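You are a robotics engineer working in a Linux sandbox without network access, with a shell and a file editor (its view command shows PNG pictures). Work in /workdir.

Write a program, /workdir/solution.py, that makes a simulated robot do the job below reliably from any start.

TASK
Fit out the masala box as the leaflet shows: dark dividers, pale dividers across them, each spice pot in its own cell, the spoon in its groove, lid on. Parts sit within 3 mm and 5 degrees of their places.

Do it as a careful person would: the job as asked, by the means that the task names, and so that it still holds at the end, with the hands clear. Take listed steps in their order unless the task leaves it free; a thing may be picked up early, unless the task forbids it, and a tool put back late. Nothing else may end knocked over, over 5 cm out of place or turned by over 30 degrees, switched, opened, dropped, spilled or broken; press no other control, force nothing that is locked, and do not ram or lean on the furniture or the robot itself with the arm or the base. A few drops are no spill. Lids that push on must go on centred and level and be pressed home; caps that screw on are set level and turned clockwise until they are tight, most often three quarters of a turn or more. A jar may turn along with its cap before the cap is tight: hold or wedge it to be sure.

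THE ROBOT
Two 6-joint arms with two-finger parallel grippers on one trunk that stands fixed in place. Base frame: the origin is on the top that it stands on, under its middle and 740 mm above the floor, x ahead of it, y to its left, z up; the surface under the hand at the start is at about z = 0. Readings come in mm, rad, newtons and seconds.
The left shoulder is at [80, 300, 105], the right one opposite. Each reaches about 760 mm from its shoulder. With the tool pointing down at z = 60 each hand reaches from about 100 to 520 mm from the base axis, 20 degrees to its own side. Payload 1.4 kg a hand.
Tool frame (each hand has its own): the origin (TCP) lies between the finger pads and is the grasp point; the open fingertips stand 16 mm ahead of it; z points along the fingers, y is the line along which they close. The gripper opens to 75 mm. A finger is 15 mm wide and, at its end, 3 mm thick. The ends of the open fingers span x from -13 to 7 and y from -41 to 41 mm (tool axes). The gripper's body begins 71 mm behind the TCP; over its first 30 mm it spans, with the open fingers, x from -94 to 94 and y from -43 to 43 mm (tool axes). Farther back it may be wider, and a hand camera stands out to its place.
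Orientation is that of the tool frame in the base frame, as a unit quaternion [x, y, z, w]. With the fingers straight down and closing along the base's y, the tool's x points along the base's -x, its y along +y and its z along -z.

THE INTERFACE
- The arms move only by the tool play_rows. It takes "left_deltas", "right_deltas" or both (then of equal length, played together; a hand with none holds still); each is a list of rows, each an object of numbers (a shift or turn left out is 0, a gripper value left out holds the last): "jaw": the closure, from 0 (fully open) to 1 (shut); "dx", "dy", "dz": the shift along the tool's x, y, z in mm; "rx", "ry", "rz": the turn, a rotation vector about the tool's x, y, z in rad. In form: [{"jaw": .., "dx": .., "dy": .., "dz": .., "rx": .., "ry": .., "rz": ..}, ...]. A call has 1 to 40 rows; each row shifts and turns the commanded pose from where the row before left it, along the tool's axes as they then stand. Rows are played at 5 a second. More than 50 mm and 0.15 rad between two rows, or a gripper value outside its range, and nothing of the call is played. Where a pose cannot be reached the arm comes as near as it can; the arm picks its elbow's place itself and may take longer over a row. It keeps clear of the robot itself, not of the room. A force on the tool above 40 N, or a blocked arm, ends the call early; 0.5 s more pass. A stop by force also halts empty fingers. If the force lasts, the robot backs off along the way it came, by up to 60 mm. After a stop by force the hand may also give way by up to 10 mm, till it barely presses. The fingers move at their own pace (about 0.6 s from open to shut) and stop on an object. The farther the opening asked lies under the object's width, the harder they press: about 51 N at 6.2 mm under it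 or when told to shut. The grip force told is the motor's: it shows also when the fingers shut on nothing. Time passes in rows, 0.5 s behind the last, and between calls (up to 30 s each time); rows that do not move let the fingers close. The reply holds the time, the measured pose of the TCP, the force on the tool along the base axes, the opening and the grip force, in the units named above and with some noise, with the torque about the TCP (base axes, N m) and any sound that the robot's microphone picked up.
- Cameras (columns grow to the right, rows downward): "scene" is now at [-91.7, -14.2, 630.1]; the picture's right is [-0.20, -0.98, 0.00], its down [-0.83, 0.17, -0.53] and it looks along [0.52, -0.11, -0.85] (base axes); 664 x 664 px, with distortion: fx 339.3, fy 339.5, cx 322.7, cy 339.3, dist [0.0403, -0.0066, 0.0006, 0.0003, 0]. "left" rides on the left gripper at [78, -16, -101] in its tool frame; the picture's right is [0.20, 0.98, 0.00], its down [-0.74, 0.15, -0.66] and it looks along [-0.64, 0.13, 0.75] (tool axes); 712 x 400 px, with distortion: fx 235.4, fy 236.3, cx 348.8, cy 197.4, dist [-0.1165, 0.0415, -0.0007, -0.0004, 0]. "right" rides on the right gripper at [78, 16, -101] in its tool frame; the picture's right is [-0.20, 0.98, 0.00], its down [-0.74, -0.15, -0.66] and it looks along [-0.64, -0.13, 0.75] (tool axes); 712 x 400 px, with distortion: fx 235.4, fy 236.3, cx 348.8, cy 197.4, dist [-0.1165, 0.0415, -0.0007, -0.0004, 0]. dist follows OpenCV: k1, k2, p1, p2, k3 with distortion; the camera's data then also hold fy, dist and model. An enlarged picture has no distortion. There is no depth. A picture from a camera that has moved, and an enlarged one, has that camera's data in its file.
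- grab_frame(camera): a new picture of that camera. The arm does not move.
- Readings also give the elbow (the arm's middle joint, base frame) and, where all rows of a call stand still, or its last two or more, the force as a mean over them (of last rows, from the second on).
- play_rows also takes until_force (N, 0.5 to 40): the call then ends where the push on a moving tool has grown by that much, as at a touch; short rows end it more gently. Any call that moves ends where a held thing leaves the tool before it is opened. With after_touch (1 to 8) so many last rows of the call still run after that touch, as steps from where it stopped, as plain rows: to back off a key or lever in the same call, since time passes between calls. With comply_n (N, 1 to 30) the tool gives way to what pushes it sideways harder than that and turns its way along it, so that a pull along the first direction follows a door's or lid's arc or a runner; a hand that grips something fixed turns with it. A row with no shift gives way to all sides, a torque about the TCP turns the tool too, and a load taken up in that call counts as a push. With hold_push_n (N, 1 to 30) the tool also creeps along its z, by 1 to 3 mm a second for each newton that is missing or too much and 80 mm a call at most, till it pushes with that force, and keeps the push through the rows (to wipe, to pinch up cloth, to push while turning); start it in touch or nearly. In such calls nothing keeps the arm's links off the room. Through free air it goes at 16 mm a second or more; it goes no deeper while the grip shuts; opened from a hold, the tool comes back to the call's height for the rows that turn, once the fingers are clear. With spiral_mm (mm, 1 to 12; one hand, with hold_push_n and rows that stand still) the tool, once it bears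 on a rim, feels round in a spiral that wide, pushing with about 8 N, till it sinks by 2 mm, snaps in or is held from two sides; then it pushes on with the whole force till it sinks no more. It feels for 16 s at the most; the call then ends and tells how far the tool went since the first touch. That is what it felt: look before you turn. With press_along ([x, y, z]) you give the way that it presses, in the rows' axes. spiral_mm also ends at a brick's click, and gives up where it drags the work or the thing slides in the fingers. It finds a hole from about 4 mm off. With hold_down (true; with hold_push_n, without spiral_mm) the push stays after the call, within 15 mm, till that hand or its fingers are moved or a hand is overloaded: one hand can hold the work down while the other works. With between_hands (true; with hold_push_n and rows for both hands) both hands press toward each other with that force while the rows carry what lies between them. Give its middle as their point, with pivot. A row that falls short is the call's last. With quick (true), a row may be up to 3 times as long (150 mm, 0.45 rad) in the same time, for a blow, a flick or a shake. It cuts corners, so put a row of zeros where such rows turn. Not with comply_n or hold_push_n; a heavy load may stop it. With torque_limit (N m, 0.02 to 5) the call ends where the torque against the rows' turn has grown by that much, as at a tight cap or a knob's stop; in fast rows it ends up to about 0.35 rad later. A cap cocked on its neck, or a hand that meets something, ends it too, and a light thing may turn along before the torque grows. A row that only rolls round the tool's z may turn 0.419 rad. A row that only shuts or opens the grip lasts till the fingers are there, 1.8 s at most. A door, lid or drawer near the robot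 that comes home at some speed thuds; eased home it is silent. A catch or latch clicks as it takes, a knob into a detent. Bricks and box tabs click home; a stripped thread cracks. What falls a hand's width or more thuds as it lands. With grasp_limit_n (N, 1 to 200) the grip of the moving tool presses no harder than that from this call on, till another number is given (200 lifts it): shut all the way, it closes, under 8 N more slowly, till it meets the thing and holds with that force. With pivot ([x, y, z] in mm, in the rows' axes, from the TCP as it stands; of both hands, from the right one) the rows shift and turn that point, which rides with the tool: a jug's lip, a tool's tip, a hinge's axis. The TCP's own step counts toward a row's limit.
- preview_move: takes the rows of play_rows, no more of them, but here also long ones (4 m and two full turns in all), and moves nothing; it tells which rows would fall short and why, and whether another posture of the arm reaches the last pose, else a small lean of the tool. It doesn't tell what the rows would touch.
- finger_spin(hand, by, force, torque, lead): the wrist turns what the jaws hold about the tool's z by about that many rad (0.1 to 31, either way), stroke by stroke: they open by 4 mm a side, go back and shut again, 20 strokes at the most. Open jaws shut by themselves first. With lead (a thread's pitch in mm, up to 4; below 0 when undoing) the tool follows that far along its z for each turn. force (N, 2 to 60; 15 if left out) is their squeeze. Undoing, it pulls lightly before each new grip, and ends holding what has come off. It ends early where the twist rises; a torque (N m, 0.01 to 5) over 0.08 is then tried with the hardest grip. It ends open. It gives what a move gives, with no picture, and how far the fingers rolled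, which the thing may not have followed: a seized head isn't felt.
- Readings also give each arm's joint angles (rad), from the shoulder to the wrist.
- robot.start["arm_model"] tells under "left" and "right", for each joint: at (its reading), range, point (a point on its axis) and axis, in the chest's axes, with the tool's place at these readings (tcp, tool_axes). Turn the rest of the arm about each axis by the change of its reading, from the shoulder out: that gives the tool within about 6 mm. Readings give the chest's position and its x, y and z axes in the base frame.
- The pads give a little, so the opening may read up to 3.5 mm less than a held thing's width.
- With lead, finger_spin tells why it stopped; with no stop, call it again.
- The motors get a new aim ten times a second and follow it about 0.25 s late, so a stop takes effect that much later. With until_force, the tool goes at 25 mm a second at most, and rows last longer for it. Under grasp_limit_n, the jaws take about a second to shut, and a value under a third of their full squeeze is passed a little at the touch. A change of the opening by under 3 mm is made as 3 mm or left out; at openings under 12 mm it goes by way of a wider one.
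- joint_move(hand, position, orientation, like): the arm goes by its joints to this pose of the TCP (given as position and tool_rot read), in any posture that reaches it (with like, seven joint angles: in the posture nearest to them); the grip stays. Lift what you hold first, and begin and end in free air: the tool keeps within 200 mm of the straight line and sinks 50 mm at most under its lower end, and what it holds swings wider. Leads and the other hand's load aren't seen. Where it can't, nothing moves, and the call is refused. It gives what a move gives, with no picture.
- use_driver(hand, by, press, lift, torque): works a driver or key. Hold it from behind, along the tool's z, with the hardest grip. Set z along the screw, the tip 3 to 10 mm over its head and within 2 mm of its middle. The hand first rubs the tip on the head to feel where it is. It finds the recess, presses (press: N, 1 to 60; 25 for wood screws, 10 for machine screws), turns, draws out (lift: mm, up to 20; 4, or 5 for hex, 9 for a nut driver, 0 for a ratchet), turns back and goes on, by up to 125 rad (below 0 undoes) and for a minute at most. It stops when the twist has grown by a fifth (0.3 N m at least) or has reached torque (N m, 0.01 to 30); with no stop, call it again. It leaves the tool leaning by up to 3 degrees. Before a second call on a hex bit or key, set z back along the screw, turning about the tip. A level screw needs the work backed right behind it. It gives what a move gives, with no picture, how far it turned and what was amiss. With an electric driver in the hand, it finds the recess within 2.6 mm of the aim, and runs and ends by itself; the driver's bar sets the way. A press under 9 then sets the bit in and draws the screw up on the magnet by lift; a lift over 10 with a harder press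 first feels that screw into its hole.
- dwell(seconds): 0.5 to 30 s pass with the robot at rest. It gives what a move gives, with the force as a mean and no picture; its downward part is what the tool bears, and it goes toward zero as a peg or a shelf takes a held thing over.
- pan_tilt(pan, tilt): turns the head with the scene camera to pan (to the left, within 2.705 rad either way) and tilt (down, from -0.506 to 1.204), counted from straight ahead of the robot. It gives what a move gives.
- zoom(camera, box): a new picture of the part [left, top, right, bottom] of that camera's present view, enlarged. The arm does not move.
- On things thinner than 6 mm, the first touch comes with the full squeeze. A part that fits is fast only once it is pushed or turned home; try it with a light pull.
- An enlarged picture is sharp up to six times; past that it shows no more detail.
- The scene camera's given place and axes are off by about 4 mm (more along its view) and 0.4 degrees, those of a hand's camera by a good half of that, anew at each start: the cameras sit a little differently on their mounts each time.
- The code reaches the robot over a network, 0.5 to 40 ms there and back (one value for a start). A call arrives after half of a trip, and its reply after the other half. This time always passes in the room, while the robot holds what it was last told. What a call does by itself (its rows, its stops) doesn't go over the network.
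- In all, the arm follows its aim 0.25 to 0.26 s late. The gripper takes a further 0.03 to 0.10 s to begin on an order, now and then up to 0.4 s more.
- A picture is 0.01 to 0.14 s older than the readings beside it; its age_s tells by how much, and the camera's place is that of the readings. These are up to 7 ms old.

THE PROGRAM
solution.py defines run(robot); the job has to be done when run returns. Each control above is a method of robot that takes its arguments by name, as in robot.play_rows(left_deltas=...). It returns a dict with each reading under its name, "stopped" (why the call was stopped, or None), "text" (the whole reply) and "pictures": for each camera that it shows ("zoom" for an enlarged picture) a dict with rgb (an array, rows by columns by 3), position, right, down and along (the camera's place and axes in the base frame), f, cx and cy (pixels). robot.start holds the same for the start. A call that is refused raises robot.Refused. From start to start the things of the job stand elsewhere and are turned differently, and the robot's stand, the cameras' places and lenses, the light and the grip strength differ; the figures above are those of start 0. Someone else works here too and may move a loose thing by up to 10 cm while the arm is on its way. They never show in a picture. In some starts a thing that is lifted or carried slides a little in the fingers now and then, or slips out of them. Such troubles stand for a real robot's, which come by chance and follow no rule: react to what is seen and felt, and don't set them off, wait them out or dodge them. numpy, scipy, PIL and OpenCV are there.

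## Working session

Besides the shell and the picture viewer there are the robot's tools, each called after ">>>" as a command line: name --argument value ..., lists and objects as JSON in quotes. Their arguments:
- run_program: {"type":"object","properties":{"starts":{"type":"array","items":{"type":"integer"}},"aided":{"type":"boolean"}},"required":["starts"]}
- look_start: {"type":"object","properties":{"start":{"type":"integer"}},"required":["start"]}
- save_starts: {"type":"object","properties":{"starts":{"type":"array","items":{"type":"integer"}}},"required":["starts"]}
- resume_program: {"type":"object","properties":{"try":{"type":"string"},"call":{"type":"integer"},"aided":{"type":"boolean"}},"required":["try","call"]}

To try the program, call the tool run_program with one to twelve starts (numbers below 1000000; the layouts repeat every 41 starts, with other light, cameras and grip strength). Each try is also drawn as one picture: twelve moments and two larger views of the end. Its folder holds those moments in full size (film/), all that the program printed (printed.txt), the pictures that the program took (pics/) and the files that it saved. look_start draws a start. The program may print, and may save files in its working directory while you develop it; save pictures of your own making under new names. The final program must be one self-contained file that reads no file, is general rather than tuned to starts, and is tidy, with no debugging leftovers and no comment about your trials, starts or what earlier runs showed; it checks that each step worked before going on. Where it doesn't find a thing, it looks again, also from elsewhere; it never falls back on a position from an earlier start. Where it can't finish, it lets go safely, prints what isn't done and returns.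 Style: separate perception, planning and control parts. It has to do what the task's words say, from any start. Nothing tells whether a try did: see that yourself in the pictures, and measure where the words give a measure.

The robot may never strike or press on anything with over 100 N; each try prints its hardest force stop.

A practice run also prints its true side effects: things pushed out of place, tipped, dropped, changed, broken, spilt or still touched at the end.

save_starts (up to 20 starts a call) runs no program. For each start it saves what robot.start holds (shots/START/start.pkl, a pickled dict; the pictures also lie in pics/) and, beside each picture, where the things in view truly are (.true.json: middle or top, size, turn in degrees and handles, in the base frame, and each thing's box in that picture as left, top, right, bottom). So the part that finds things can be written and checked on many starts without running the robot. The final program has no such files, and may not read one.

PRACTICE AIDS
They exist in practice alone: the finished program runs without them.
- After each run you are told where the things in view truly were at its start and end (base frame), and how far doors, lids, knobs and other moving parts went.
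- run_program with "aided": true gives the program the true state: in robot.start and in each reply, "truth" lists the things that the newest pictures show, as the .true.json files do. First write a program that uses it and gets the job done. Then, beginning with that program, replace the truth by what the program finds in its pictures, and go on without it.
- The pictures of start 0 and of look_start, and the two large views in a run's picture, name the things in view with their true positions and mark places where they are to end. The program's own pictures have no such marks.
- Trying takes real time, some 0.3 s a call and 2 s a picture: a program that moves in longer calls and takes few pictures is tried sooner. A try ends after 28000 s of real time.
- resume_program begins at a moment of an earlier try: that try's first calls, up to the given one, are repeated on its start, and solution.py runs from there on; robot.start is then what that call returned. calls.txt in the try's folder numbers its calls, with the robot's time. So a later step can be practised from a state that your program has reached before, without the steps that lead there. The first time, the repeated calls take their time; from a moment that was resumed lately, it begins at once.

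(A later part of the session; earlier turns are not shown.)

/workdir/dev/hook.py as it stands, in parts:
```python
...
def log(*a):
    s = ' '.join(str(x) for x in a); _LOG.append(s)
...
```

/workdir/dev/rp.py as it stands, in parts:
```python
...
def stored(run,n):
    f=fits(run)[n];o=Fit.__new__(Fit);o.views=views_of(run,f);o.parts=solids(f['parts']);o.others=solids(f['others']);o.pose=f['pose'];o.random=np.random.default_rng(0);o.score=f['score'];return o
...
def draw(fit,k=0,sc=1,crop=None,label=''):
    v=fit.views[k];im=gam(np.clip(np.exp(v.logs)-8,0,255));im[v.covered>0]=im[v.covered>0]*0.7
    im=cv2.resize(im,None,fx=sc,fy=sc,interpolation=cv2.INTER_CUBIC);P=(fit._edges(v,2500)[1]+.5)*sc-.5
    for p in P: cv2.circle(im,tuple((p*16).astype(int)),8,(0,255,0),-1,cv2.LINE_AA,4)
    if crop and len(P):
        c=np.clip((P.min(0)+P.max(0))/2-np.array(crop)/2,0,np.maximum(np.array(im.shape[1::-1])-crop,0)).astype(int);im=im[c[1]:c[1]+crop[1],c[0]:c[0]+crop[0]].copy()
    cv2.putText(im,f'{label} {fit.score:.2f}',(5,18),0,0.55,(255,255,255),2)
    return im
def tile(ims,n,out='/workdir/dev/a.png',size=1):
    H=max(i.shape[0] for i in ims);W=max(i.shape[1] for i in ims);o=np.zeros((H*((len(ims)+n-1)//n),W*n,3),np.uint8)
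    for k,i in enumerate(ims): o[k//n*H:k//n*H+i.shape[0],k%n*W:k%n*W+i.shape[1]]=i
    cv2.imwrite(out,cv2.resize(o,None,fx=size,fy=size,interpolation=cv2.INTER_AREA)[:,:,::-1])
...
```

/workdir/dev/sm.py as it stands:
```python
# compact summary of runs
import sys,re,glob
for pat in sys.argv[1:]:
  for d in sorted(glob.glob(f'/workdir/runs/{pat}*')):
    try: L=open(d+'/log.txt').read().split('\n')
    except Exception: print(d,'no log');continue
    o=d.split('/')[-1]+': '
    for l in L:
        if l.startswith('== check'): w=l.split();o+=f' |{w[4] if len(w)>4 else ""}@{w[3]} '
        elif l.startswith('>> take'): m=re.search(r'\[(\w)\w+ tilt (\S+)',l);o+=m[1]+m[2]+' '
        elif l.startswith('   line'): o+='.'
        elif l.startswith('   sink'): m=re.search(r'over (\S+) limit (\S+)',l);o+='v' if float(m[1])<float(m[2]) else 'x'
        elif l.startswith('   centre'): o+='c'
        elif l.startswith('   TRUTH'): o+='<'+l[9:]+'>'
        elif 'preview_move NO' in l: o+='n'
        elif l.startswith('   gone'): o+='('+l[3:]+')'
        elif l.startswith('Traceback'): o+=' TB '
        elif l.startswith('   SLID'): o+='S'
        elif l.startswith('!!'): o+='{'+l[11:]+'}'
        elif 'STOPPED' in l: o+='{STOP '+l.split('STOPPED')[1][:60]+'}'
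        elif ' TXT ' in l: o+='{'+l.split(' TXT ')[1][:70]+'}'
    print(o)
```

>>> run_program --starts '[0,2,4,5,6,7,9,10,11,13,14,15]' --aided true

```text
start 0: the program ran to its end; ended at 541 s after 524 calls; force stops 0; side effects: none; picture: runs/018_start0/film.png
truly, at the start (base frame, mm): wooden masala box middle [369.0, -158.0, 17.0], turned -91.0 degrees; dark divider middle [441.0, 98.0, 19.0], turned 9.0 degrees; pale divider middle [450.0, 43.0, 19.0], turned 9.0 degrees; dark divider middle [446.0, 70.0, 19.0], turned 9.0 degrees; pale divider middle [455.0, 15.0, 19.0], turned 9.0 degrees; yellow turmeric pot middle [104.0, -153.0, 21.0], turned 123.0 degrees; red chilli pot middle [203.0, 40.0, 21.0], turned -93.0 degrees; green cardamom pot middle [149.0, -452.0, 21.0], turned 129.0 degrees; black mustard pot middle [619.0, 171.0, 21.0], turned 142.0 degrees; white salt pot middle [305.0, 198.0, 21.0], turned 161.0 degrees; brown cumin pot middle [205.0, -313.0, 21.0], turned 161.0 degrees; orange mace pot middle [343.0, 339.0, 21.0], turned 31.0 degrees; pink rose petal pot middle [86.0, 122.0, 21.0], turned 58.0 degrees; beige sesame pot middle [290.0, 99.0, 21.0], turned 94.0 degrees; little wooden spice spoon middle [193.0, -209.0, 16.0], turned -70.0 degrees; glazed masala box lid middle [427.0, -430.0, 28.0], turned 15.0 degrees
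truly, at the end (base frame, mm): wooden masala box middle [371.0, -158.0, 17.0], turned -91.0 degrees; dark divider middle [358.0, -157.0, 19.0], turned -91.0 degrees; pale divider middle [386.0, -187.0, 19.0], turned -1.0 degrees; dark divider middle [416.0, -158.0, 19.0], turned 89.0 degrees; pale divider middle [387.0, -129.0, 19.0], turned -1.0 degrees; yellow turmeric pot middle [444.0, -99.0, 27.0], turned -177.0 degrees; red chilli pot middle [444.0, -159.0, 27.0], turned -95.0 degrees; green cardamom pot middle [445.0, -217.0, 27.0], turned 39.0 degrees; black mustard pot middle [386.0, -99.0, 27.0], turned 127.0 degrees; white salt pot middle [386.0, -159.0, 27.0], turned 145.0 degrees; brown cumin pot middle [385.0, -216.0, 27.0], turned -109.0 degrees; orange mace pot middle [329.0, -99.0, 27.0], turned -15.0 degrees; pink rose petal pot middle [329.0, -157.0, 27.0], turned 12.0 degrees; beige sesame pot middle [327.0, -216.0, 27.0], turned 78.0 degrees; little wooden spice spoon middle [282.0, -156.0, 24.0], turned -92.0 degrees; glazed masala box lid middle [370.0, -158.0, 52.0], turned 89.0 degrees
calls 524 real 761s

start 2: the program ran to its end; ended at 489 s after 489 calls; force stops 0; side effects: none; picture: runs/018_start2/film.png
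truly, at the start (base frame, mm): wooden masala box middle [387.0, 135.0, 17.0], turned -85.0 degrees; dark divider middle [348.0, 388.0, 19.0], turned 19.0 degrees; pale divider middle [366.0, 335.0, 19.0], turned 19.0 degrees; dark divider middle [357.0, 361.0, 19.0], turned 19.0 degrees; pale divider middle [375.0, 308.0, 19.0], turned 19.0 degrees; yellow turmeric pot middle [170.0, 293.0, 21.0], turned -31.0 degrees; red chilli pot middle [151.0, 491.0, 21.0], turned -130.0 degrees; green cardamom pot middle [183.0, -150.0, 21.0], turned -56.0 degrees; white salt pot middle [280.0, 585.0, 21.0], turned 166.0 degrees; brown cumin pot middle [213.0, 16.0, 21.0], turned 64.0 degrees; orange mace pot middle [97.0, 101.0, 21.0], turned 75.0 degrees; pink rose petal pot middle [583.0, 502.0, 21.0], turned -134.0 degrees; beige sesame pot middle [303.0, 484.0, 21.0], turned -87.0 degrees; little wooden spice spoon middle [199.0, 189.0, 16.0], turned -127.0 degrees; glazed masala box lid middle [473.0, -235.0, 28.0], turned -81.0 degrees; divider rest middle [361.0, 348.0, 8.0], turned -71.0 degrees
truly, at the end (base frame, mm): wooden masala box middle [387.0, 134.0, 17.0], turned -85.0 degrees; dark divider middle [431.0, 137.0, 19.0], turned -85.0 degrees; pale divider middle [405.0, 106.0, 19.0], turned 5.0 degrees; dark divider middle [374.0, 132.0, 19.0], turned -85.0 degrees; pale divider middle [400.0, 164.0, 19.0], turned 5.0 degrees; yellow turmeric pot middle [455.0, 199.0, 27.0], turned 154.0 degrees; red chilli pot middle [458.0, 140.0, 27.0], turned 86.0 degrees; green cardamom pot middle [466.0, 83.0, 27.0], turned -36.0 degrees; black mustard pot middle [396.0, 192.0, 27.0], turned -9.0 degrees; white salt pot middle [402.0, 136.0, 27.0], turned 19.0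 degrees; brown cumin pot middle [408.0, 78.0, 27.0], turned 85.0 degrees; orange mace pot middle [340.0, 187.0, 27.0], turned 125.0 degrees; pink rose petal pot middle [344.0, 129.0, 27.0], turned -99.0 degrees; beige sesame pot middle [351.0, 73.0, 27.0], turned 112.0 degrees; little wooden spice spoon middle [296.0, 127.0, 24.0], turned -85.0 degrees; glazed masala box lid middle [386.0, 134.0, 52.0], turned -85.0 degrees
calls 489 real 722s

start 4: the program ran to its end; ended at 554 s after 527 calls; force stops 0; side effects: none; picture: runs/018_start4/film.png
truly, at the start (base frame, mm): wooden masala box middle [401.0, -223.0, 17.0], turned -160.0 degrees; dark divider middle [399.0, 71.0, 19.0], turned 14.0 degrees; pale divider middle [413.0, 16.0, 19.0], turned 14.0 degrees; dark divider middle [406.0, 44.0, 19.0], turned 14.0 degrees; pale divider middle [420.0, -11.0, 19.0], turned 14.0 degrees; yellow turmeric pot middle [166.0, -436.0, 21.0], turned 91.0 degrees; red chilli pot middle [218.0, 158.0, 21.0], turned 100.0 degrees; green cardamom pot middle [258.0, -458.0, 21.0], turned 169.0 degrees; black mustard pot middle [149.0, -70.0, 21.0], turned 97.0 degrees; white salt pot middle [443.0, 307.0, 21.0], turned -35.0 degrees; brown cumin pot middle [183.0, -320.0, 21.0], turned 93.0 degrees; orange mace pot middle [160.0, 70.0, 21.0], turned 147.0 degrees; pink rose petal pot middle [307.0, 207.0, 21.0], turned -136.0 degrees; beige sesame pot middle [496.0, 151.0, 21.0], turned -10.0 degrees; little wooden spice spoon middle [213.0, -146.0, 16.0], turned -98.0 degrees; glazed masala box lid middle [491.0, -528.0, 28.0], turned -101.0 degrees
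truly, at the end (base frame, mm): wooden masala box middle [401.0, -226.0, 17.0], turned -160.0 degrees; dark divider middle [416.0, -269.0, 19.0], turned 20.0 degrees; pale divider middle [379.0, -251.0, 19.0], turned -71.0 degrees; dark divider middle [396.0, -214.0, 19.0], turned 20.0 degrees; pale divider middle [434.0, -231.0, 19.0], turned -71.0 degrees; yellow turmeric pot middle [481.0, -276.0, 27.0], turned 82.0 degrees; red chilli pot middle [425.0, -295.0, 27.0], turned 30.0 degrees; green cardamom pot middle [370.0, -314.0, 27.0], turned -141.0 degrees; black mustard pot middle [462.0, -222.0, 27.0], turned 147.0 degrees; white salt pot middle [408.0, -242.0, 27.0], turned -134.0 degrees; brown cumin pot middle [352.0, -261.0, 27.0], turned -142.0 degrees; orange mace pot middle [441.0, -169.0, 27.0], turned 166.0 degrees; pink rose petal pot middle [386.0, -185.0, 27.0], turned 139.0 degrees; beige sesame pot middle [333.0, -207.0, 27.0], turned -20.0 degrees; little wooden spice spoon middle [370.0, -141.0, 24.0], turned -161.0 degrees; glazed masala box lid middle [402.0, -226.0, 52.0], turned 20.0 degrees
calls 527 real 804s

start 5: the program ran to its end; ended at 545 s after 518 calls; force stops 0; side effects: none; picture: runs/018_start5/film.png
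truly, at the start (base frame, mm): wooden masala box middle [374.0, -259.0, 17.0], turned -85.0 degrees; dark divider middle [400.0, 76.0, 19.0], turned 3.0 degrees; pale divider middle [402.0, 21.0, 19.0], turned 3.0 degrees; dark divider middle [401.0, 49.0, 19.0], turned 3.0 degrees; pale divider middle [404.0, -7.0, 19.0], turned 3.0 degrees; yellow turmeric pot middle [174.0, -274.0, 21.0], turned -5.0 degrees; red chilli pot middle [171.0, 83.0, 21.0], turned -108.0 degrees; green cardamom pot middle [114.0, -137.0, 21.0], turned -173.0 degrees; black mustard pot middle [444.0, -82.0, 21.0], turned -158.0 degrees; white salt pot middle [278.0, 311.0, 21.0], turned -78.0 degrees; brown cumin pot middle [189.0, -364.0, 21.0], turned 92.0 degrees; orange mace pot middle [173.0, -21.0, 21.0], turned -180.0 degrees; pink rose petal pot middle [341.0, 161.0, 21.0], turned 85.0 degrees; beige sesame pot middle [429.0, 147.0, 21.0], turned 140.0 degrees; little wooden spice spoon middle [199.0, -121.0, 16.0], turned -112.0 degrees; glazed masala box lid middle [400.0, -511.0, 28.0], turned 79.0 degrees
truly, at the end (base frame, mm): wooden masala box middle [376.0, -259.0, 17.0], turned -84.0 degrees; dark divider middle [421.0, -255.0, 19.0], turned 96.0 degrees; pale divider middle [396.0, -287.0, 19.0], turned 6.0 degrees; dark divider middle [363.0, -260.0, 19.0], turned 96.0 degrees; pale divider middle [390.0, -228.0, 19.0], turned 6.0 degrees; yellow turmeric pot middle [444.0, -194.0, 27.0], turned 90.0 degrees; red chilli pot middle [451.0, -251.0, 27.0], turned 92.0 degrees; green cardamom pot middle [455.0, -309.0, 27.0], turned 88.0 degrees; black mustard pot middle [387.0, -200.0, 27.0], turned 102.0 degrees; white salt pot middle [392.0, -255.0, 27.0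], turned 92.0 degrees; brown cumin pot middle [398.0, -315.0, 27.0], turned 145.0 degrees; orange mace pot middle [329.0, -206.0, 27.0], turned 126.0 degrees; pink rose petal pot middle [334.0, -263.0, 27.0], turned 76.0 degrees; beige sesame pot middle [340.0, -321.0, 27.0], turned 131.0 degrees; little wooden spice spoon middle [287.0, -269.0, 24.0], turned -84.0 degrees; glazed masala box lid middle [376.0, -259.0, 52.0], turned 96.0 degrees
calls 518 real 769s

start 6: the program ran to its end; ended at 519 s after 521 calls; force stops 0; side effects: none; picture: runs/018_start6/film.png
truly, at the start (base frame, mm): wooden masala box middle [409.0, 160.0, 17.0], turned -89.0 degrees; dark divider middle [403.0, 397.0, 19.0], turned 18.0 degrees; pale divider middle [420.0, 343.0, 19.0], turned 18.0 degrees; dark divider middle [411.0, 370.0, 19.0], turned 18.0 degrees; pale divider middle [428.0, 317.0, 19.0], turned 18.0 degrees; yellow turmeric pot middle [134.0, -95.0, 21.0], turned 165.0 degrees; red chilli pot middle [161.0, 231.0, 21.0], turned -172.0 degrees; green cardamom pot middle [141.0, 73.0, 21.0], turned 179.0 degrees; black mustard pot middle [494.0, 631.0, 21.0], turned 99.0 degrees; white salt pot middle [172.0, 570.0, 21.0], turned 166.0 degrees; brown cumin pot middle [258.0, -5.0, 21.0], turned -158.0 degrees; orange mace pot middle [87.0, 458.0, 21.0], turned -16.0 degrees; pink rose petal pot middle [273.0, 392.0, 21.0], turned -106.0 degrees; little wooden spice spoon middle [235.0, 211.0, 16.0], turned -73.0 degrees; glazed masala box lid middle [420.0, -100.0, 28.0], turned 0.0 degrees; divider rest middle [415.0, 357.0, 8.0], turned -72.0 degrees
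truly, at the end (base frame, mm): wooden masala box middle [408.0, 160.0, 17.0], turned -89.0 degrees; dark divider middle [453.0, 161.0, 19.0], turned -89.0 degrees; pale divider middle [424.0, 132.0, 19.0], turned 1.0 degrees; dark divider middle [394.0, 160.0, 19.0], turned -89.0 degrees; pale divider middle [423.0, 190.0, 19.0], turned 1.0 degrees; yellow turmeric pot middle [481.0, 220.0, 27.0], turned -133.0 degrees; red chilli pot middle [482.0, 161.0, 27.0], turned -100.0 degrees; green cardamom pot middle [481.0, 105.0, 27.0], turned 180.0 degrees; black mustard pot middle [421.0, 218.0, 27.0], turned 55.0 degrees; white salt pot middle [424.0, 161.0, 27.0], turned -30.0 degrees; brown cumin pot middle [425.0, 102.0, 27.0], turned 128.0 degrees; orange mace pot middle [364.0, 219.0, 27.0], turned -150.0 degrees; pink rose petal pot middle [367.0, 161.0, 27.0], turned 90.0 degrees; beige sesame pot middle [367.0, 101.0, 27.0], turned 16.0 degrees; little wooden spice spoon middle [317.0, 160.0, 24.0], turned -89.0 degrees; glazed masala box lid middle [408.0, 160.0, 52.0], turned 91.0 degrees
calls 521 real 794s

start 7: the program ran to its end; ended at 525 s after 515 calls; force stops 0; side effects: none; picture: runs/018_start7/film.png
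truly, at the start (base frame, mm): wooden masala box middle [391.0, -54.0, 17.0], turned -93.0 degrees; dark divider middle [406.0, 182.0, 19.0], turned 12.0 degrees; pale divider middle [417.0, 127.0, 19.0], turned 12.0 degrees; dark divider middle [412.0, 154.0, 19.0], turned 12.0 degrees; pale divider middle [423.0, 100.0, 19.0], turned 12.0 degrees; yellow turmeric pot middle [139.0, -96.0, 21.0], turned 138.0 degrees; red chilli pot middle [513.0, 258.0, 21.0], turned 74.0 degrees; green cardamom pot middle [151.0, -205.0, 21.0], turned 161.0 degrees; black mustard pot middle [237.0, 117.0, 21.0], turned -115.0 degrees; white salt pot middle [337.0, 408.0, 21.0], turned 107.0 degrees; brown cumin pot middle [196.0, -301.0, 21.0], turned 67.0 degrees; orange mace pot middle [129.0, 35.0, 21.0], turned 81.0 degrees; pink rose petal pot middle [329.0, 260.0, 21.0], turned -14.0 degrees; beige sesame pot middle [422.0, 283.0, 21.0], turned 136.0 degrees; little wooden spice spoon middle [231.0, -85.0, 16.0], turned -102.0 degrees; glazed masala box lid middle [420.0, -308.0, 28.0], turned -6.0 degrees
truly, at the end (base frame, mm): wooden masala box middle [392.0, -49.0, 17.0], turned -93.0 degrees; dark divider middle [437.0, -51.0, 19.0], turned -93.0 degrees; pale divider middle [406.0, -78.0, 19.0], turned -3.0 degrees; dark divider middle [379.0, -49.0, 19.0], turned -93.0 degrees; pale divider middle [409.0, -21.0, 19.0], turned -3.0 degrees; yellow turmeric pot middle [468.0, 6.0, 27.0], turned -179.0 degrees; red chilli pot middle [465.0, -51.0, 27.0], turned -3.0 degrees; green cardamom pot middle [463.0, -110.0, 27.0], turned 70.0 degrees; black mustard pot middle [410.0, 10.0, 27.0], turned -102.0 degrees; white salt pot middle [408.0, -50.0, 27.0], turned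 45.0 degrees; brown cumin pot middle [405.0, -107.0, 27.0], turned 155.0 degrees; orange mace pot middle [354.0, 10.0, 27.0], turned 4.0 degrees; pink rose petal pot middle [349.0, -47.0, 27.0], turned -46.0 degrees; beige sesame pot middle [346.0, -105.0, 27.0], turned 89.0 degrees; little wooden spice spoon middle [302.0, -45.0, 24.0], turned -93.0 degrees; glazed masala box lid middle [392.0, -49.0, 52.0], turned 87.0 degrees
calls 515 real 751s

start 9: the program ran to its end; ended at 552 s after 561 calls; force stops 0; side effects: none; picture: runs/018_start9/film.png
truly, at the start (base frame, mm): wooden masala box middle [388.0, 72.0, 17.0], turned -93.0 degrees; dark divider middle [421.0, 286.0, 19.0], turned -2.0 degrees; pale divider middle [419.0, 230.0, 19.0], turned -2.0 degrees; dark divider middle [420.0, 258.0, 19.0], turned -2.0 degrees; pale divider middle [418.0, 202.0, 19.0], turned -2.0 degrees; yellow turmeric pot middle [149.0, -242.0, 21.0], turned -67.0 degrees; red chilli pot middle [343.0, 517.0, 21.0], turned 73.0 degrees; green cardamom pot middle [142.0, -91.0, 21.0], turned -74.0 degrees; white salt pot middle [229.0, 281.0, 21.0], turned -16.0 degrees; brown cumin pot middle [97.0, 62.0, 21.0], turned 149.0 degrees; orange mace pot middle [394.0, 416.0, 21.0], turned -174.0 degrees; pink rose petal pot middle [403.0, 339.0, 21.0], turned 177.0 degrees; beige sesame pot middle [483.0, 380.0, 21.0], turned -24.0 degrees; little wooden spice spoon middle [190.0, 123.0, 16.0], turned -97.0 degrees; glazed masala box lid middle [385.0, -254.0, 28.0], turned 12.0 degrees; divider rest middle [419.0, 244.0, 8.0], turned -92.0 degrees
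truly, at the end (base frame, mm): wooden masala box middle [387.0, 72.0, 17.0], turned -93.0 degrees; dark divider middle [431.0, 70.0, 19.0], turned -93.0 degrees; pale divider middle [401.0, 42.0, 19.0], turned -3.0 degrees; dark divider middle [374.0, 73.0, 19.0], turned -93.0 degrees; pale divider middle [404.0, 101.0, 19.0], turned -3.0 degrees; yellow turmeric pot middle [461.0, 127.0, 27.0], turned 35.0 degrees; red chilli pot middle [460.0, 70.0, 27.0], turned -35.0 degrees; green cardamom pot middle [458.0, 12.0, 27.0], turned -61.0 degrees; black mustard pot middle [406.0, 129.0, 27.0], turned 103.0 degrees; white salt pot middle [403.0, 73.0, 27.0], turned -108.0 degrees; brown cumin pot middle [398.0, 12.0, 27.0], turned 100.0 degrees; orange mace pot middle [347.0, 132.0, 27.0], turned 152.0 degrees; pink rose petal pot middle [345.0, 74.0, 27.0], turned -36.0 degrees; beige sesame pot middle [341.0, 18.0, 27.0], turned -87.0 degrees; little wooden spice spoon middle [297.0, 78.0, 24.0], turned -92.0 degrees; glazed masala box lid middle [387.0, 73.0, 52.0], turned 87.0 degrees
calls 561 real 821s

start 10: the program ran to its end; ended at 538 s after 538 calls; force stops 0; side effects: none; picture: runs/018_start10/film.png
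truly, at the start (base frame, mm): wooden masala box middle [397.0, -135.0, 17.0], turned -83.0 degrees; dark divider middle [459.0, 113.0, 19.0], turned -7.0 degrees; pale divider middle [452.0, 58.0, 19.0], turned -7.0 degrees; dark divider middle [455.0, 85.0, 19.0], turned -7.0 degrees; pale divider middle [448.0, 30.0, 19.0], turned -7.0 degrees; yellow turmeric pot middle [173.0, -281.0, 21.0], turned 178.0 degrees; red chilli pot middle [175.0, 22.0, 21.0], turned -152.0 degrees; green cardamom pot middle [174.0, -499.0, 21.0], turned -157.0 degrees; black mustard pot middle [275.0, 47.0, 21.0], turned -64.0 degrees; white salt pot middle [373.0, 217.0, 21.0], turned 176.0 degrees; brown cumin pot middle [196.0, -357.0, 21.0], turned 58.0 degrees; orange mace pot middle [132.0, -90.0, 21.0], turned 180.0 degrees; pink rose petal pot middle [606.0, 159.0, 21.0], turned 97.0 degrees; beige sesame pot middle [106.0, 125.0, 21.0], turned -41.0 degrees; little wooden spice spoon middle [226.0, -109.0, 16.0], turned -96.0 degrees; glazed masala box lid middle [409.0, -452.0, 28.0], turned -15.0 degrees
truly, at the end (base frame, mm): wooden masala box middle [398.0, -134.0, 17.0], turned -83.0 degrees; dark divider middle [442.0, -128.0, 19.0], turned -83.0 degrees; pale divider middle [417.0, -161.0, 19.0], turned 7.0 degrees; dark divider middle [384.0, -136.0, 19.0], turned -83.0 degrees; pale divider middle [409.0, -103.0, 19.0], turned 7.0 degrees; yellow turmeric pot middle [464.0, -67.0, 27.0], turned 5.0 degrees; red chilli pot middle [472.0, -125.0, 27.0], turned 51.0 degrees; green cardamom pot middle [478.0, -183.0, 27.0], turned 180.0 degrees; black mustard pot middle [406.0, -75.0, 27.0], turned -102.0 degrees; white salt pot middle [412.0, -133.0, 27.0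], turned 153.0 degrees; brown cumin pot middle [421.0, -189.0, 27.0], turned -175.0 degrees; orange mace pot middle [349.0, -83.0, 27.0], turned 126.0 degrees; pink rose petal pot middle [355.0, -139.0, 27.0], turned 74.0 degrees; beige sesame pot middle [363.0, -198.0, 27.0], turned -94.0 degrees; little wooden spice spoon middle [309.0, -146.0, 24.0], turned -83.0 degrees; glazed masala box lid middle [398.0, -134.0, 52.0], turned 97.0 degrees
calls 538 real 769s

start 11: the program ran to its end; ended at 630 s after 642 calls; force stops 0; side effects: none; picture: runs/018_start11/film.png
truly, at the start (base frame, mm): wooden masala box middle [374.0, -262.0, 17.0], turned -93.0 degrees; dark divider middle [359.0, -7.0, 19.0], turned -6.0 degrees; pale divider middle [353.0, -63.0, 19.0], turned -6.0 degrees; dark divider middle [356.0, -35.0, 19.0], turned -6.0 degrees; pale divider middle [350.0, -91.0, 19.0], turned -6.0 degrees; red chilli pot middle [138.0, 154.0, 21.0], turned -171.0 degrees; green cardamom pot middle [179.0, -534.0, 21.0], turned -65.0 degrees; black mustard pot middle [183.0, 47.0, 21.0], turned 99.0 degrees; white salt pot middle [136.0, -46.0, 21.0], turned -64.0 degrees; brown cumin pot middle [151.0, -176.0, 21.0], turned 2.0 degrees; orange mace pot middle [327.0, 92.0, 21.0], turned -73.0 degrees; pink rose petal pot middle [600.0, 87.0, 21.0], turned 43.0 degrees; beige sesame pot middle [498.0, 99.0, 21.0], turned -129.0 degrees; little wooden spice spoon middle [217.0, -263.0, 16.0], turned -99.0 degrees; glazed masala box lid middle [423.0, -539.0, 28.0], turned 8.0 degrees; little spoon rest middle [217.0, -263.0, 6.0], turned -99.0 degrees
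truly, at the end (base frame, mm): wooden masala box middle [374.0, -263.0, 17.0], turned -93.0 degrees; dark divider middle [420.0, -265.0, 19.0], turned 87.0 degrees; pale divider middle [390.0, -292.0, 19.0], turned -3.0 degrees; dark divider middle [362.0, -262.0, 19.0], turned 87.0 degrees; pale divider middle [391.0, -235.0, 19.0], turned -2.0 degrees; yellow turmeric pot middle [451.0, -208.0, 27.0], turned -57.0 degrees; red chilli pot middle [449.0, -266.0, 27.0], turned 127.0 degrees; green cardamom pot middle [446.0, -323.0, 27.0], turned 73.0 degrees; black mustard pot middle [393.0, -206.0, 27.0], turned 23.0 degrees; white salt pot middle [391.0, -263.0, 27.0], turned 173.0 degrees; brown cumin pot middle [387.0, -321.0, 27.0], turned 45.0 degrees; orange mace pot middle [335.0, -203.0, 27.0], turned -105.0 degrees; pink rose petal pot middle [332.0, -260.0, 27.0], turned -19.0 degrees; beige sesame pot middle [331.0, -318.0, 27.0], turned -131.0 degrees; little wooden spice spoon middle [285.0, -258.0, 24.0], turned -93.0 degrees; glazed masala box lid middle [374.0, -262.0, 52.0], turned 87.0 degrees
calls 642 real 920s

start 13: the program ran to its end; ended at 533 s after 532 calls; force stops 0; side effects: none; picture: runs/018_start13/film.png
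truly, at the start (base frame, mm): wooden masala box middle [393.0, -168.0, 17.0], turned -91.0 degrees; dark divider middle [436.0, 96.0, 19.0], turned 3.0 degrees; pale divider middle [439.0, 40.0, 19.0], turned 3.0 degrees; dark divider middle [437.0, 68.0, 19.0], turned 3.0 degrees; pale divider middle [440.0, 12.0, 19.0], turned 3.0 degrees; yellow turmeric pot middle [214.0, -346.0, 21.0], turned -170.0 degrees; red chilli pot middle [222.0, -16.0, 21.0], turned -3.0 degrees; green cardamom pot middle [141.0, -439.0, 21.0], turned -143.0 degrees; black mustard pot middle [112.0, -164.0, 21.0], turned 8.0 degrees; white salt pot middle [153.0, 192.0, 21.0], turned 58.0 degrees; brown cumin pot middle [238.0, -463.0, 21.0], turned 52.0 degrees; orange mace pot middle [510.0, 232.0, 21.0], turned -179.0 degrees; pink rose petal pot middle [85.0, 70.0, 21.0], turned -85.0 degrees; beige sesame pot middle [218.0, 95.0, 21.0], turned -7.0 degrees; little wooden spice spoon middle [227.0, -187.0, 16.0], turned -92.0 degrees; glazed masala box lid middle [410.0, -447.0, 28.0], turned 0.0 degrees
truly, at the end (base frame, mm): wooden masala box middle [394.0, -167.0, 17.0], turned -91.0 degrees; dark divider middle [439.0, -168.0, 19.0], turned 89.0 degrees; pale divider middle [411.0, -138.0, 19.0], turned -1.0 degrees; dark divider middle [381.0, -167.0, 19.0], turned 89.0 degrees; pale divider middle [410.0, -196.0, 19.0], turned -1.0 degrees; yellow turmeric pot middle [468.0, -111.0, 27.0], turned 159.0 degrees; red chilli pot middle [467.0, -171.0, 27.0], turned -4.0 degrees; green cardamom pot middle [466.0, -227.0, 27.0], turned 126.0 degrees; black mustard pot middle [410.0, -110.0, 27.0], turned -8.0 degrees; white salt pot middle [410.0, -168.0, 27.0], turned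 -36.0 degrees; brown cumin pot middle [408.0, -227.0, 27.0], turned 141.0 degrees; orange mace pot middle [353.0, -109.0, 27.0], turned 147.0 degrees; pink rose petal pot middle [350.0, -166.0, 27.0], turned -116.0 degrees; beige sesame pot middle [351.0, -223.0, 27.0], turned -114.0 degrees; little wooden spice spoon middle [304.0, -165.0, 24.0], turned -92.0 degrees; glazed masala box lid middle [394.0, -167.0, 52.0], turned 89.0 degrees
calls 532 real 751s

start 14: the program ran to its end; ended at 521 s after 515 calls; force stops 0; side effects: none; picture: runs/018_start14/film.png
truly, at the start (base frame, mm): wooden masala box middle [420.0, -82.0, 17.0], turned -84.0 degrees; dark divider middle [346.0, 192.0, 19.0], turned -13.0 degrees; pale divider middle [333.0, 137.0, 19.0], turned -13.0 degrees; dark divider middle [340.0, 164.0, 19.0], turned -13.0 degrees; pale divider middle [327.0, 110.0, 19.0], turned -13.0 degrees; yellow turmeric pot middle [133.0, -493.0, 21.0], turned 168.0 degrees; red chilli pot middle [248.0, 46.0, 21.0], turned -178.0 degrees; green cardamom pot middle [262.0, -256.0, 21.0], turned -79.0 degrees; black mustard pot middle [499.0, 174.0, 21.0], turned -67.0 degrees; white salt pot middle [418.0, 283.0, 21.0], turned -174.0 degrees; brown cumin pot middle [500.0, -257.0, 21.0], turned 41.0 degrees; orange mace pot middle [119.0, -67.0, 21.0], turned 1.0 degrees; pink rose petal pot middle [310.0, 351.0, 21.0], turned -23.0 degrees; beige sesame pot middle [124.0, 176.0, 21.0], turned 169.0 degrees; little wooden spice spoon middle [244.0, -131.0, 16.0], turned -116.0 degrees; glazed masala box lid middle [497.0, -482.0, 28.0], turned -111.0 degrees
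truly, at the end (base frame, mm): wooden masala box middle [419.0, -81.0, 17.0], turned -84.0 degrees; dark divider middle [463.0, -76.0, 19.0], turned -84.0 degrees; pale divider middle [431.0, -50.0, 19.0], turned 6.0 degrees; dark divider middle [405.0, -82.0, 19.0], turned -84.0 degrees; pale divider middle [438.0, -108.0, 19.0], turned 6.0 degrees; yellow turmeric pot middle [485.0, -15.0, 27.0], turned -50.0 degrees; red chilli pot middle [490.0, -74.0, 27.0], turned -171.0 degrees; green cardamom pot middle [498.0, -131.0, 27.0], turned 17.0 degrees; black mustard pot middle [426.0, -21.0, 27.0], turned -76.0 degrees; white salt pot middle [432.0, -77.0, 27.0], turned 147.0 degrees; brown cumin pot middle [439.0, -137.0, 27.0], turned 92.0 degrees; orange mace pot middle [371.0, -29.0, 27.0], turned -53.0 degrees; pink rose petal pot middle [376.0, -85.0, 27.0], turned -76.0 degrees; beige sesame pot middle [383.0, -145.0, 27.0], turned 100.0 degrees; little wooden spice spoon middle [329.0, -92.0, 24.0], turned -84.0 degrees; glazed masala box lid middle [418.0, -82.0, 52.0], turned -84.0 degrees
calls 515 real 723s

start 15: the program ran to its end; ended at 612 s after 631 calls; force stops 0; side effects: none; picture: runs/018_start15/film.png
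truly, at the start (base frame, mm): wooden masala box middle [393.0, 218.0, 17.0], turned -177.0 degrees; dark divider middle [401.0, 493.0, 19.0], turned 6.0 degrees; pale divider middle [407.0, 437.0, 19.0], turned 6.0 degrees; dark divider middle [404.0, 465.0, 19.0], turned 6.0 degrees; pale divider middle [410.0, 409.0, 19.0], turned 6.0 degrees; yellow turmeric pot middle [181.0, 75.0, 21.0], turned 22.0 degrees; red chilli pot middle [312.0, 616.0, 21.0], turned 102.0 degrees; green cardamom pot middle [235.0, -142.0, 21.0], turned -73.0 degrees; black mustard pot middle [65.0, 474.0, 21.0], turned 167.0 degrees; white salt pot middle [210.0, 695.0, 21.0], turned -83.0 degrees; brown cumin pot middle [242.0, -31.0, 21.0], turned 7.0 degrees; orange mace pot middle [398.0, 608.0, 21.0], turned 152.0 degrees; pink rose petal pot middle [216.0, 402.0, 21.0], turned 100.0 degrees; beige sesame pot middle [482.0, 674.0, 21.0], turned -5.0 degrees; little wooden spice spoon middle [250.0, 208.0, 16.0], turned -77.0 degrees; glazed masala box lid middle [439.0, -105.0, 28.0], turned -173.0 degrees
truly, at the end (base frame, mm): wooden masala box middle [396.0, 215.0, 17.0], turned -177.0 degrees; dark divider middle [399.0, 170.0, 19.0], turned 3.0 degrees; pale divider middle [368.0, 197.0, 19.0], turned -87.0 degrees; dark divider middle [396.0, 228.0, 19.0], turned 3.0 degrees; pale divider middle [426.0, 201.0, 19.0], turned -87.0 degrees; yellow turmeric pot middle [458.0, 145.0, 27.0], turned 71.0 degrees; red chilli pot middle [400.0, 141.0, 27.0], turned 29.0 degrees; green cardamom pot middle [341.0, 138.0, 27.0], turned -25.0 degrees; black mustard pot middle [455.0, 203.0, 27.0], turned 140.0 degrees; white salt pot middle [396.0, 200.0, 27.0], turned 158.0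 degrees; brown cumin pot middle [339.0, 196.0, 27.0], turned 24.0 degrees; orange mace pot middle [451.0, 261.0, 27.0], turned 50.0 degrees; pink rose petal pot middle [393.0, 259.0, 27.0], turned -17.0 degrees; beige sesame pot middle [334.0, 256.0, 27.0], turned -92.0 degrees; little wooden spice spoon middle [392.0, 304.0, 24.0], turned -178.0 degrees; glazed masala box lid middle [397.0, 215.0, 52.0], turned -177.0 degrees
calls 631 real 968s
```

```bash
cd /workdir/dev; cp -r s s_018
cat > chk.py <<'EOF'
# final errors from the END truth lines (aided) or from a pasted 'truly, at the end' text
import sys,re,glob,numpy as np
ROWS=(("yellow","red","green"),("black","white","brown"),("orange","pink","beige"))
def check(T):
    if 'wooden masala box' not in T: return 'no box'
    b=T['wooden masala box'][0];a=np.radians(b[3]);R=np.array([[np.cos(a),np.sin(a)],[-np.sin(a),np.cos(a)]]);E={}
    for n,L in T.items():
        for i,t in enumerate(L):
            p=R@(np.array(t[:2])-b[:2]);yaw=t[3]-b[3]
            if n=='dark divider': E[f'dark{i}']=(p[0],abs(p[1]-16)-29,t[2]-19,(yaw+90)%180-90)
            elif n=='pale divider': E[f'pale{i}']=(abs(p[0])-29,p[1]-16,t[2]-19,yaw%180-90)
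            elif n.endswith('pot'):
                c=n.split()[0];r=[k for k in range(3) if c in ROWS[k]][0];E[c]=(p[0]-(ROWS[r].index(c)-1)*58,p[1]-16-(1-r)*58,t[2]-27,0)
            elif 'spice spoon' in n: E['spoon']=(p[0],p[1]+90.5,t[2]-24,(yaw+180)%360-180)
            elif 'lid' in n: E['lid']=(p[0],p[1],t[2]-52,(yaw+90)%180-90)
    d={k:np.linalg.norm(v[:3]) for k,v in E.items()};w=sorted(d,key=d.get)[::-1][:3]
    return f"n={len(E)} pots rms {np.sqrt(np.mean([d[c]**2 for r in ROWS for c in r if c in d])):.1f} worst "+' '.join(f'{k} {d[k]:.1f}' for k in w)+f" | spoon {d.get('spoon',99):.1f} yaw {max(abs(v[3]) for v in E.values()):.0f} z {max(abs(v[2]) for v in E.values()):.0f}"
if __name__=='__main__':
  for pat in sys.argv[1:]:
    for d in sorted(glob.glob(f'/workdir/runs/{pat}*')):
        T={}
        for l in open(d+'/log.txt'):
            m=re.match(r'END (.*) \[(.*)\] (\S+) (\S+)',l)
            if m: T.setdefault(m[1],[]).append([*map(float,m[2].split(',')),float(m[3])])
        print(d.split('/')[-1],check(T))
EOF
python3 chk.py 018; python3 sm.py 018 | cut -c1-700; ls ../runs/018_start0
```

```text
018_start0 n=15 pots rms 1.6 worst yellow 3.0 black 2.4 spoon 1.5 | spoon 1.5 yaw 1 z 0
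018_start10 n=15 pots rms 1.2 worst white 2.1 orange 1.5 pale1 1.4 | spoon 1.3 yaw 0 z 0
018_start11 n=15 pots rms 1.3 worst green 2.1 beige 2.1 pale0 1.7 | spoon 1.4 yaw 1 z 0
018_start13 n=15 pots rms 1.6 worst red 2.9 pink 2.0 brown 2.0 | spoon 0.6 yaw 1 z 0
018_start14 n=15 pots rms 2.2 worst white 3.7 black 2.9 red 2.7 | spoon 1.5 yaw 0 z 0
018_start15 n=15 pots rms 1.4 worst beige 2.8 pink 2.2 spoon 1.6 | spoon 1.6 yaw 1 z 0
018_start2 n=15 pots rms 1.5 worst red 2.8 black 2.2 pink 1.8 | spoon 1.2 yaw 0 z 0
018_start4 n=15 pots rms 1.5 worst orange 2.3 green 2.3 white 1.8 | spoon 0.1 yaw 1 z 0
018_start5 n=15 pots rms 1.1 worst white 2.3 red 1.4 pale0 1.3 | spoon 1.1 yaw 0 z 0
018_start6 n=15 pots rms 1.5 worst green 2.6 orange 2.0 black 2.0 | spoon 1.7 yaw 0 z 0
018_start7 n=15 pots rms 1.3 worst black 2.2 red 2.1 orange 1.4 | spoon 0.8 yaw 0 z 0
018_start9 n=15 pots rms 1.9 worst yellow 3.1 brown 2.3 red 2.1 | spoon 1.3 yaw 1 z 0
018_start0:  |dark@20 l30 ....xxvv |dark@76 r23 ..xxx....vSv |pale@142 r23 ..xvv |pale@176 r23 ..xxvv |yellow@213 l30 .....vvccc |red@247 r8 ..vvc |green@274 r0 ..vvc |black@296 l30 ...vvc |white@326 r30 ...vvccc |brown@359 r8 ..vvccc |orange@387 l16 ...vvc |pink@413 r16 ..vvc |beige@440 r16 ..vvc |spoon@462 r0 ..vvcc |lid@487 r8 ......xvv
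018_start10:  |dark@37 l36 ...vv |dark@79 l23 ....xxvv |pale@120 r30 ...xxvv |pale@171 r23 ..xvv |yellow@203 r-10 ....vvcS |red@231 r0 ...vvc |green@256 r0 .....vvc |black@284 r8 ...vvc |white@308 l30 .....vvcccr16 ...xvvccc |brown@377 r8 ..vvc |orange@399 r0 ...vvc |pink@423 l30 ...vvcc |beige@452 r16 ..vvccc |spoon@483 r0 ..vvc |lid@506 r0 .....vv
calls.txt
film
film.png
fits.pkl
log.txt
pics
printed.txt
rec.pkl
solution.py
start.pkl
state_142.bin
state_176.bin
state_20.bin
state_213.bin
state_247.bin
state_274.bin
state_296.bin
state_326.bin
state_359.bin
state_387.bin
state_413.bin
state_440.bin
state_462.bin
state_487.bin
state_76.binTraceback (most recent call last):
  File "/workdir/dev/sm.py", line 10, in <module>
    elif l.startswith('>> take'): m=re.search(r'\[(\w)\w+ tilt (\S+)',l);o+=m[1]+m[2]+' '
                                                                            ~^^^
TypeError: 'NoneType' object is not subscriptable
```

```bash
cd /workdir/dev; sed -i "s/l.startswith('>> take')/l.startswith('>> take ')/" sm.py; python3 sm.py 018 | tail -n +3 | sed 's/ |[a-z]*@[0-9]* [lr][-0-9]* \.*vvc*\b//g' | cut -c1-600; awk '/checkpoint.*white/,/checkpoint.*brown/' ../runs/018_start14/log.txt | cut -c1-200 | tail -32
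```

```text
018_start11:  |dark@130 r23 ..xxxS..xvv |pale@178 r23 ...xvv |pale@211 r23 ..xvv |yellow@243 r0 {right hand out of reach, approached as far as the arm can: row 2 (row }{right hand out of reach, approached as far as the arm can: row 1 (row }{the right arm fell short}nnnnnr-20 ..vvc |green@320 r0 {STOP  stopped in row 6 (right hand): the held thing left the tool}{the load slipped out of the right hand}r0 ...vvc |black@371 r0 <black mustard pot [183.0, 47.0, 21.0] -> [245.0, 30.0, 21.0] yaw 99.0->100.0 tilt 0>{the black pot is not where it was}r0 ..vvc |pink@491 l36 r8 ...vvc
018_start13:  |dark@77 r23 ....xxvv |white@279 r30 {STOP  stopped in row 5 (right hand): the held thing left the tool}{the load slipped out of the right hand}r30 ..vvc
018_start14:  |dark@28 l30 ...xxvv |dark@77 l23 ....xxvv |pale@148 r23 ..xvv
018_start15:  |dark@72 l23 ..Svv |dark@111 l23 ..SxxSxSxx....xxx...Svv |pale@217 l23 ...vxxx..vxxx.xxvSv |yellow@287 l8 <yellow turmeric pot [181.0, 75.0, 21.0] -> [135.0, 28.0, 21.0] yaw 22.0->22.0 tilt 0><yellow turmeric pot [135.0, 28.0, 21.0] -> [129.0, 21.0, 21.0] yaw 22.0->23.0 tilt 0>{the yellow pot is not where it was}<yellow turmeric pot [129.0, 21.0, 21.0] -> [115.0, 7.0, 21.0] yaw 23.0->23.0 tilt 0>l8 ..vvc |orange@461 l16 ....xvvcc |beige@520 l30 ...vvcScc |lid@579 l30 {STOP  stopped in row 5 (left hand): the held thing left the tool;}{the load slipped out of the left hand}l30 ....
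018_start2:  |dark@32 l23 ..vSxSv |pale@101 l23 ..xxx..vv |pale@143 l23 ...xxx.S..xvv |spoon@413 l0 S...vvc
018_start4:  |dark@34 r23 ....xvv |dark@82 r23 ..xvv |pale@112 r23 ....xxvv |pale@152 r23 ...xvv |green@239 r0 <glazed masala box lid [491.0, -528.0, 28.0] -> [539.0, -556.0, 28.0] yaw -101.0->-102.0 tilt 0>..vvc |white@292 l0 r8 ..vvc |lid@482 r16 {the right arm cannot reach that far}r30 ....xvv
018_start5:  |dark@81 r23 ...xvv |pale@117 r23 ...xvv |pale@150 r23 ...xxvv |white@295 l0 r8 ..vvccc
018_start6:  |pale@101 l23 ....xxx..xxx..xxvv |pale@170 l23 ..xxvv |red@233 l-10 {STOP  stopped in row 5 (left hand): the held thing left the tool;}{the load slipped out of the left hand}l-10 ...vvc
018_start7:  |dark@31 l23 ....xxvv |pale@111 l23 ..xvv
018_start9:  |dark@33 l23 ..xvv |dark@77 l23 ..xvSxxx..xvv |pale@160 l23 ..xxx....vv |brown@347 r16 <brown cumin pot [94.0, 69.0, 21.0] -> [75.0, 114.0, 21.0] yaw 149.0->149.0 tilt 0>{right hand out of reach, approached as far as the arm can: row 3 (row }{the right arm fell short}r16 ..vvccc
   fit238 POT sc=0.64 n=154 moved=[ 1.1  0.  -0.4  0.1 -0.3  0. ] at=[435.  -80.6   9.2 -38.4   1. ] err(rel box)=[ 4.1 -1.9 -2.3] tilt 3
   fit239 POT sc=0.66 n=155 moved=[ 2.4  0.2 -0.8  0.1 -0.6  0. ] at=[436.1 -81.3   8.8 -38.3   1.3] err(rel box)=[ 5.1 -2.5 -2.7] tilt 3
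   fit240 BOX+8 sc=0.61 n=1500 moved=[-0.2  0.2  0.5  0.2  0.   0.1] at=[417.8 -81.4   0.5 -83.5   0.2]
   sink to -3: over 3.1 limit 4.0 off [ 1.7  0.1  2.7  0.  -0.9  0.2] F [ 1.2 -1.8  0.7]
   centre [ 1.7  0.1  2.7  0.  -0.9  0.2]
#330 t=316.6 play_rows l n=2 jaw=[]  p=[428.3 -73.5  54.7] F=[ 1.3 -0.6 -0.8] op=48.8 g=54.1
#331 t=0.0 grab_frame ['left']
   fit241 POT sc=0.65 n=151 moved=[ 0.5  0.2 -0.2  0.  -0.1  0. ] at=[435.3 -79.8   6.8 -38.3   1.1] err(rel box)=[ 4.5 -2.  -2.7] tilt 3
   fit242 POT sc=0.66 n=151 moved=[ 1.   0.2 -0.4  0.  -0.3  0. ] at=[435.8 -80.1   6.7 -38.3   1.3] err(rel box)=[ 4.8 -2.3 -2.8] tilt 3
   fit243 BOX+8 sc=0.59 n=1500 moved=[-0.5  0.7  0.5  0.2 -0.1 -0.1] at=[418.1 -80.9   0.5 -83.6   0.3]
   centre [ 1.4  0.4  0.3  0.1 -0.9  0.3]
#332 t=317.8 play_rows l n=2 jaw=[]  p=[427.5 -73.8  53.6] F=[ 3.3 -3.2 -0.7] op=48.8 g=53.7
#333 t=0.0 grab_frame ['left']
   fit244 POT sc=0.65 n=152 moved=[ 0.2  0.1 -0.1 -0.  -0.1  0. ] at=[434.8 -80.1   5.6 -38.4   1.3] err(rel box)=[ 3.8 -2.6 -2.9] tilt 3
   fit245 POT sc=0.65 n=152 moved=[ 0.5  0.1 -0.2 -0.  -0.1  0. ] at=[435.  -80.2   5.5 -38.4   1.3] err(rel box)=[ 4.  -2.8 -3. ] tilt 3
   fit246 BOX+8 sc=0.57 n=1500 moved=[ 0.  -0.3  0.3  0.2 -0.1 -0.1] at=[417.3 -81.3   0.3 -83.7   0.2]
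   centre [ 1.6  0.6 -0.7  0.1 -1.   0.3]
#334 t=319.0 play_rows l n=2 jaw=[]  p=[427.1 -74.2  53.5] F=[ 1.7 -2.6 -0.9] op=48.8 g=53.7
#335 t=0.0 grab_frame ['left']
   fit247 POT sc=0.65 n=152 moved=[ 0.2  0.1 -0.1  0.  -0.   0. ] at=[434.6 -80.6   5.5 -38.5   1.4] err(rel box)=[ 3.8 -3.1 -3. ] tilt 3
   fit248 POT sc=0.65 n=152 moved=[ 0.4  0.1 -0.1  0.  -0.1  0. ] at=[434.8 -80.7   5.4 -38.5   1.5] err(rel box)=[ 3.9 -3.3 -3.1] tilt 3
   fit249 BOX+8 sc=0.58 n=1500 moved=[ 0.5 -0.5  0.2  0.2 -0.1 -0.1] at=[416.9 -81.7   0.2 -83.8   0.3]
#336 t=320.2 play_rows l n=1 jaw=[0.23]  p=[427.6 -73.6  54.7] F=[ 1.9 -1.3 -0.5] op=57.6 g=0.1
   HELD white pot moved [ 1.8 -0.8  2.7] tilt 0 z 27.0
#337 t=321.9 play_rows l n=6 jaw=[]  p=[425.9 -73.2 102.2] F=[-0.5  0.1 -1.1] op=57.6 g=0.1
>> inspect left white pot
#338 t=0.0 grab_frame ['left']
   fit250 BOX+9 sc=0.63 n=1500 moved=[ 0.3 -1.   0.5  0.1  0.  -0.3] at=[416.1 -81.7   0.5 -84.    0.1]
   fit251 POT sc=0.71 n=210 moved=[-1.9  0.3 -0.1 -0.1 -0.3  0. ] at=[430.8 -78.6   6.4 -39.    0.4]
   fit252 POT sc=0.72 n=210 moved=[-1.   0.2 -0.4 -0.3 -0.9 -0. ] at=[431.4 -79.2   6.1 -39.    1. ]
   inspect white pot [-1.9  0.3 -0.1 -0.1 -0.3  0. ]
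== checkpoint call 338 brown pot
```

```bash
cd /workdir/dev; python3 - <<'EOF'
from rp import *
run='018_start14'
ims=[draw(stored(run,n),sc=3,crop=(620,560),label=str(n)) for n in (247,251)]
v=stored(run,247).views[0]
tile(ims,2)
EOF
```

```text
(no output)
```

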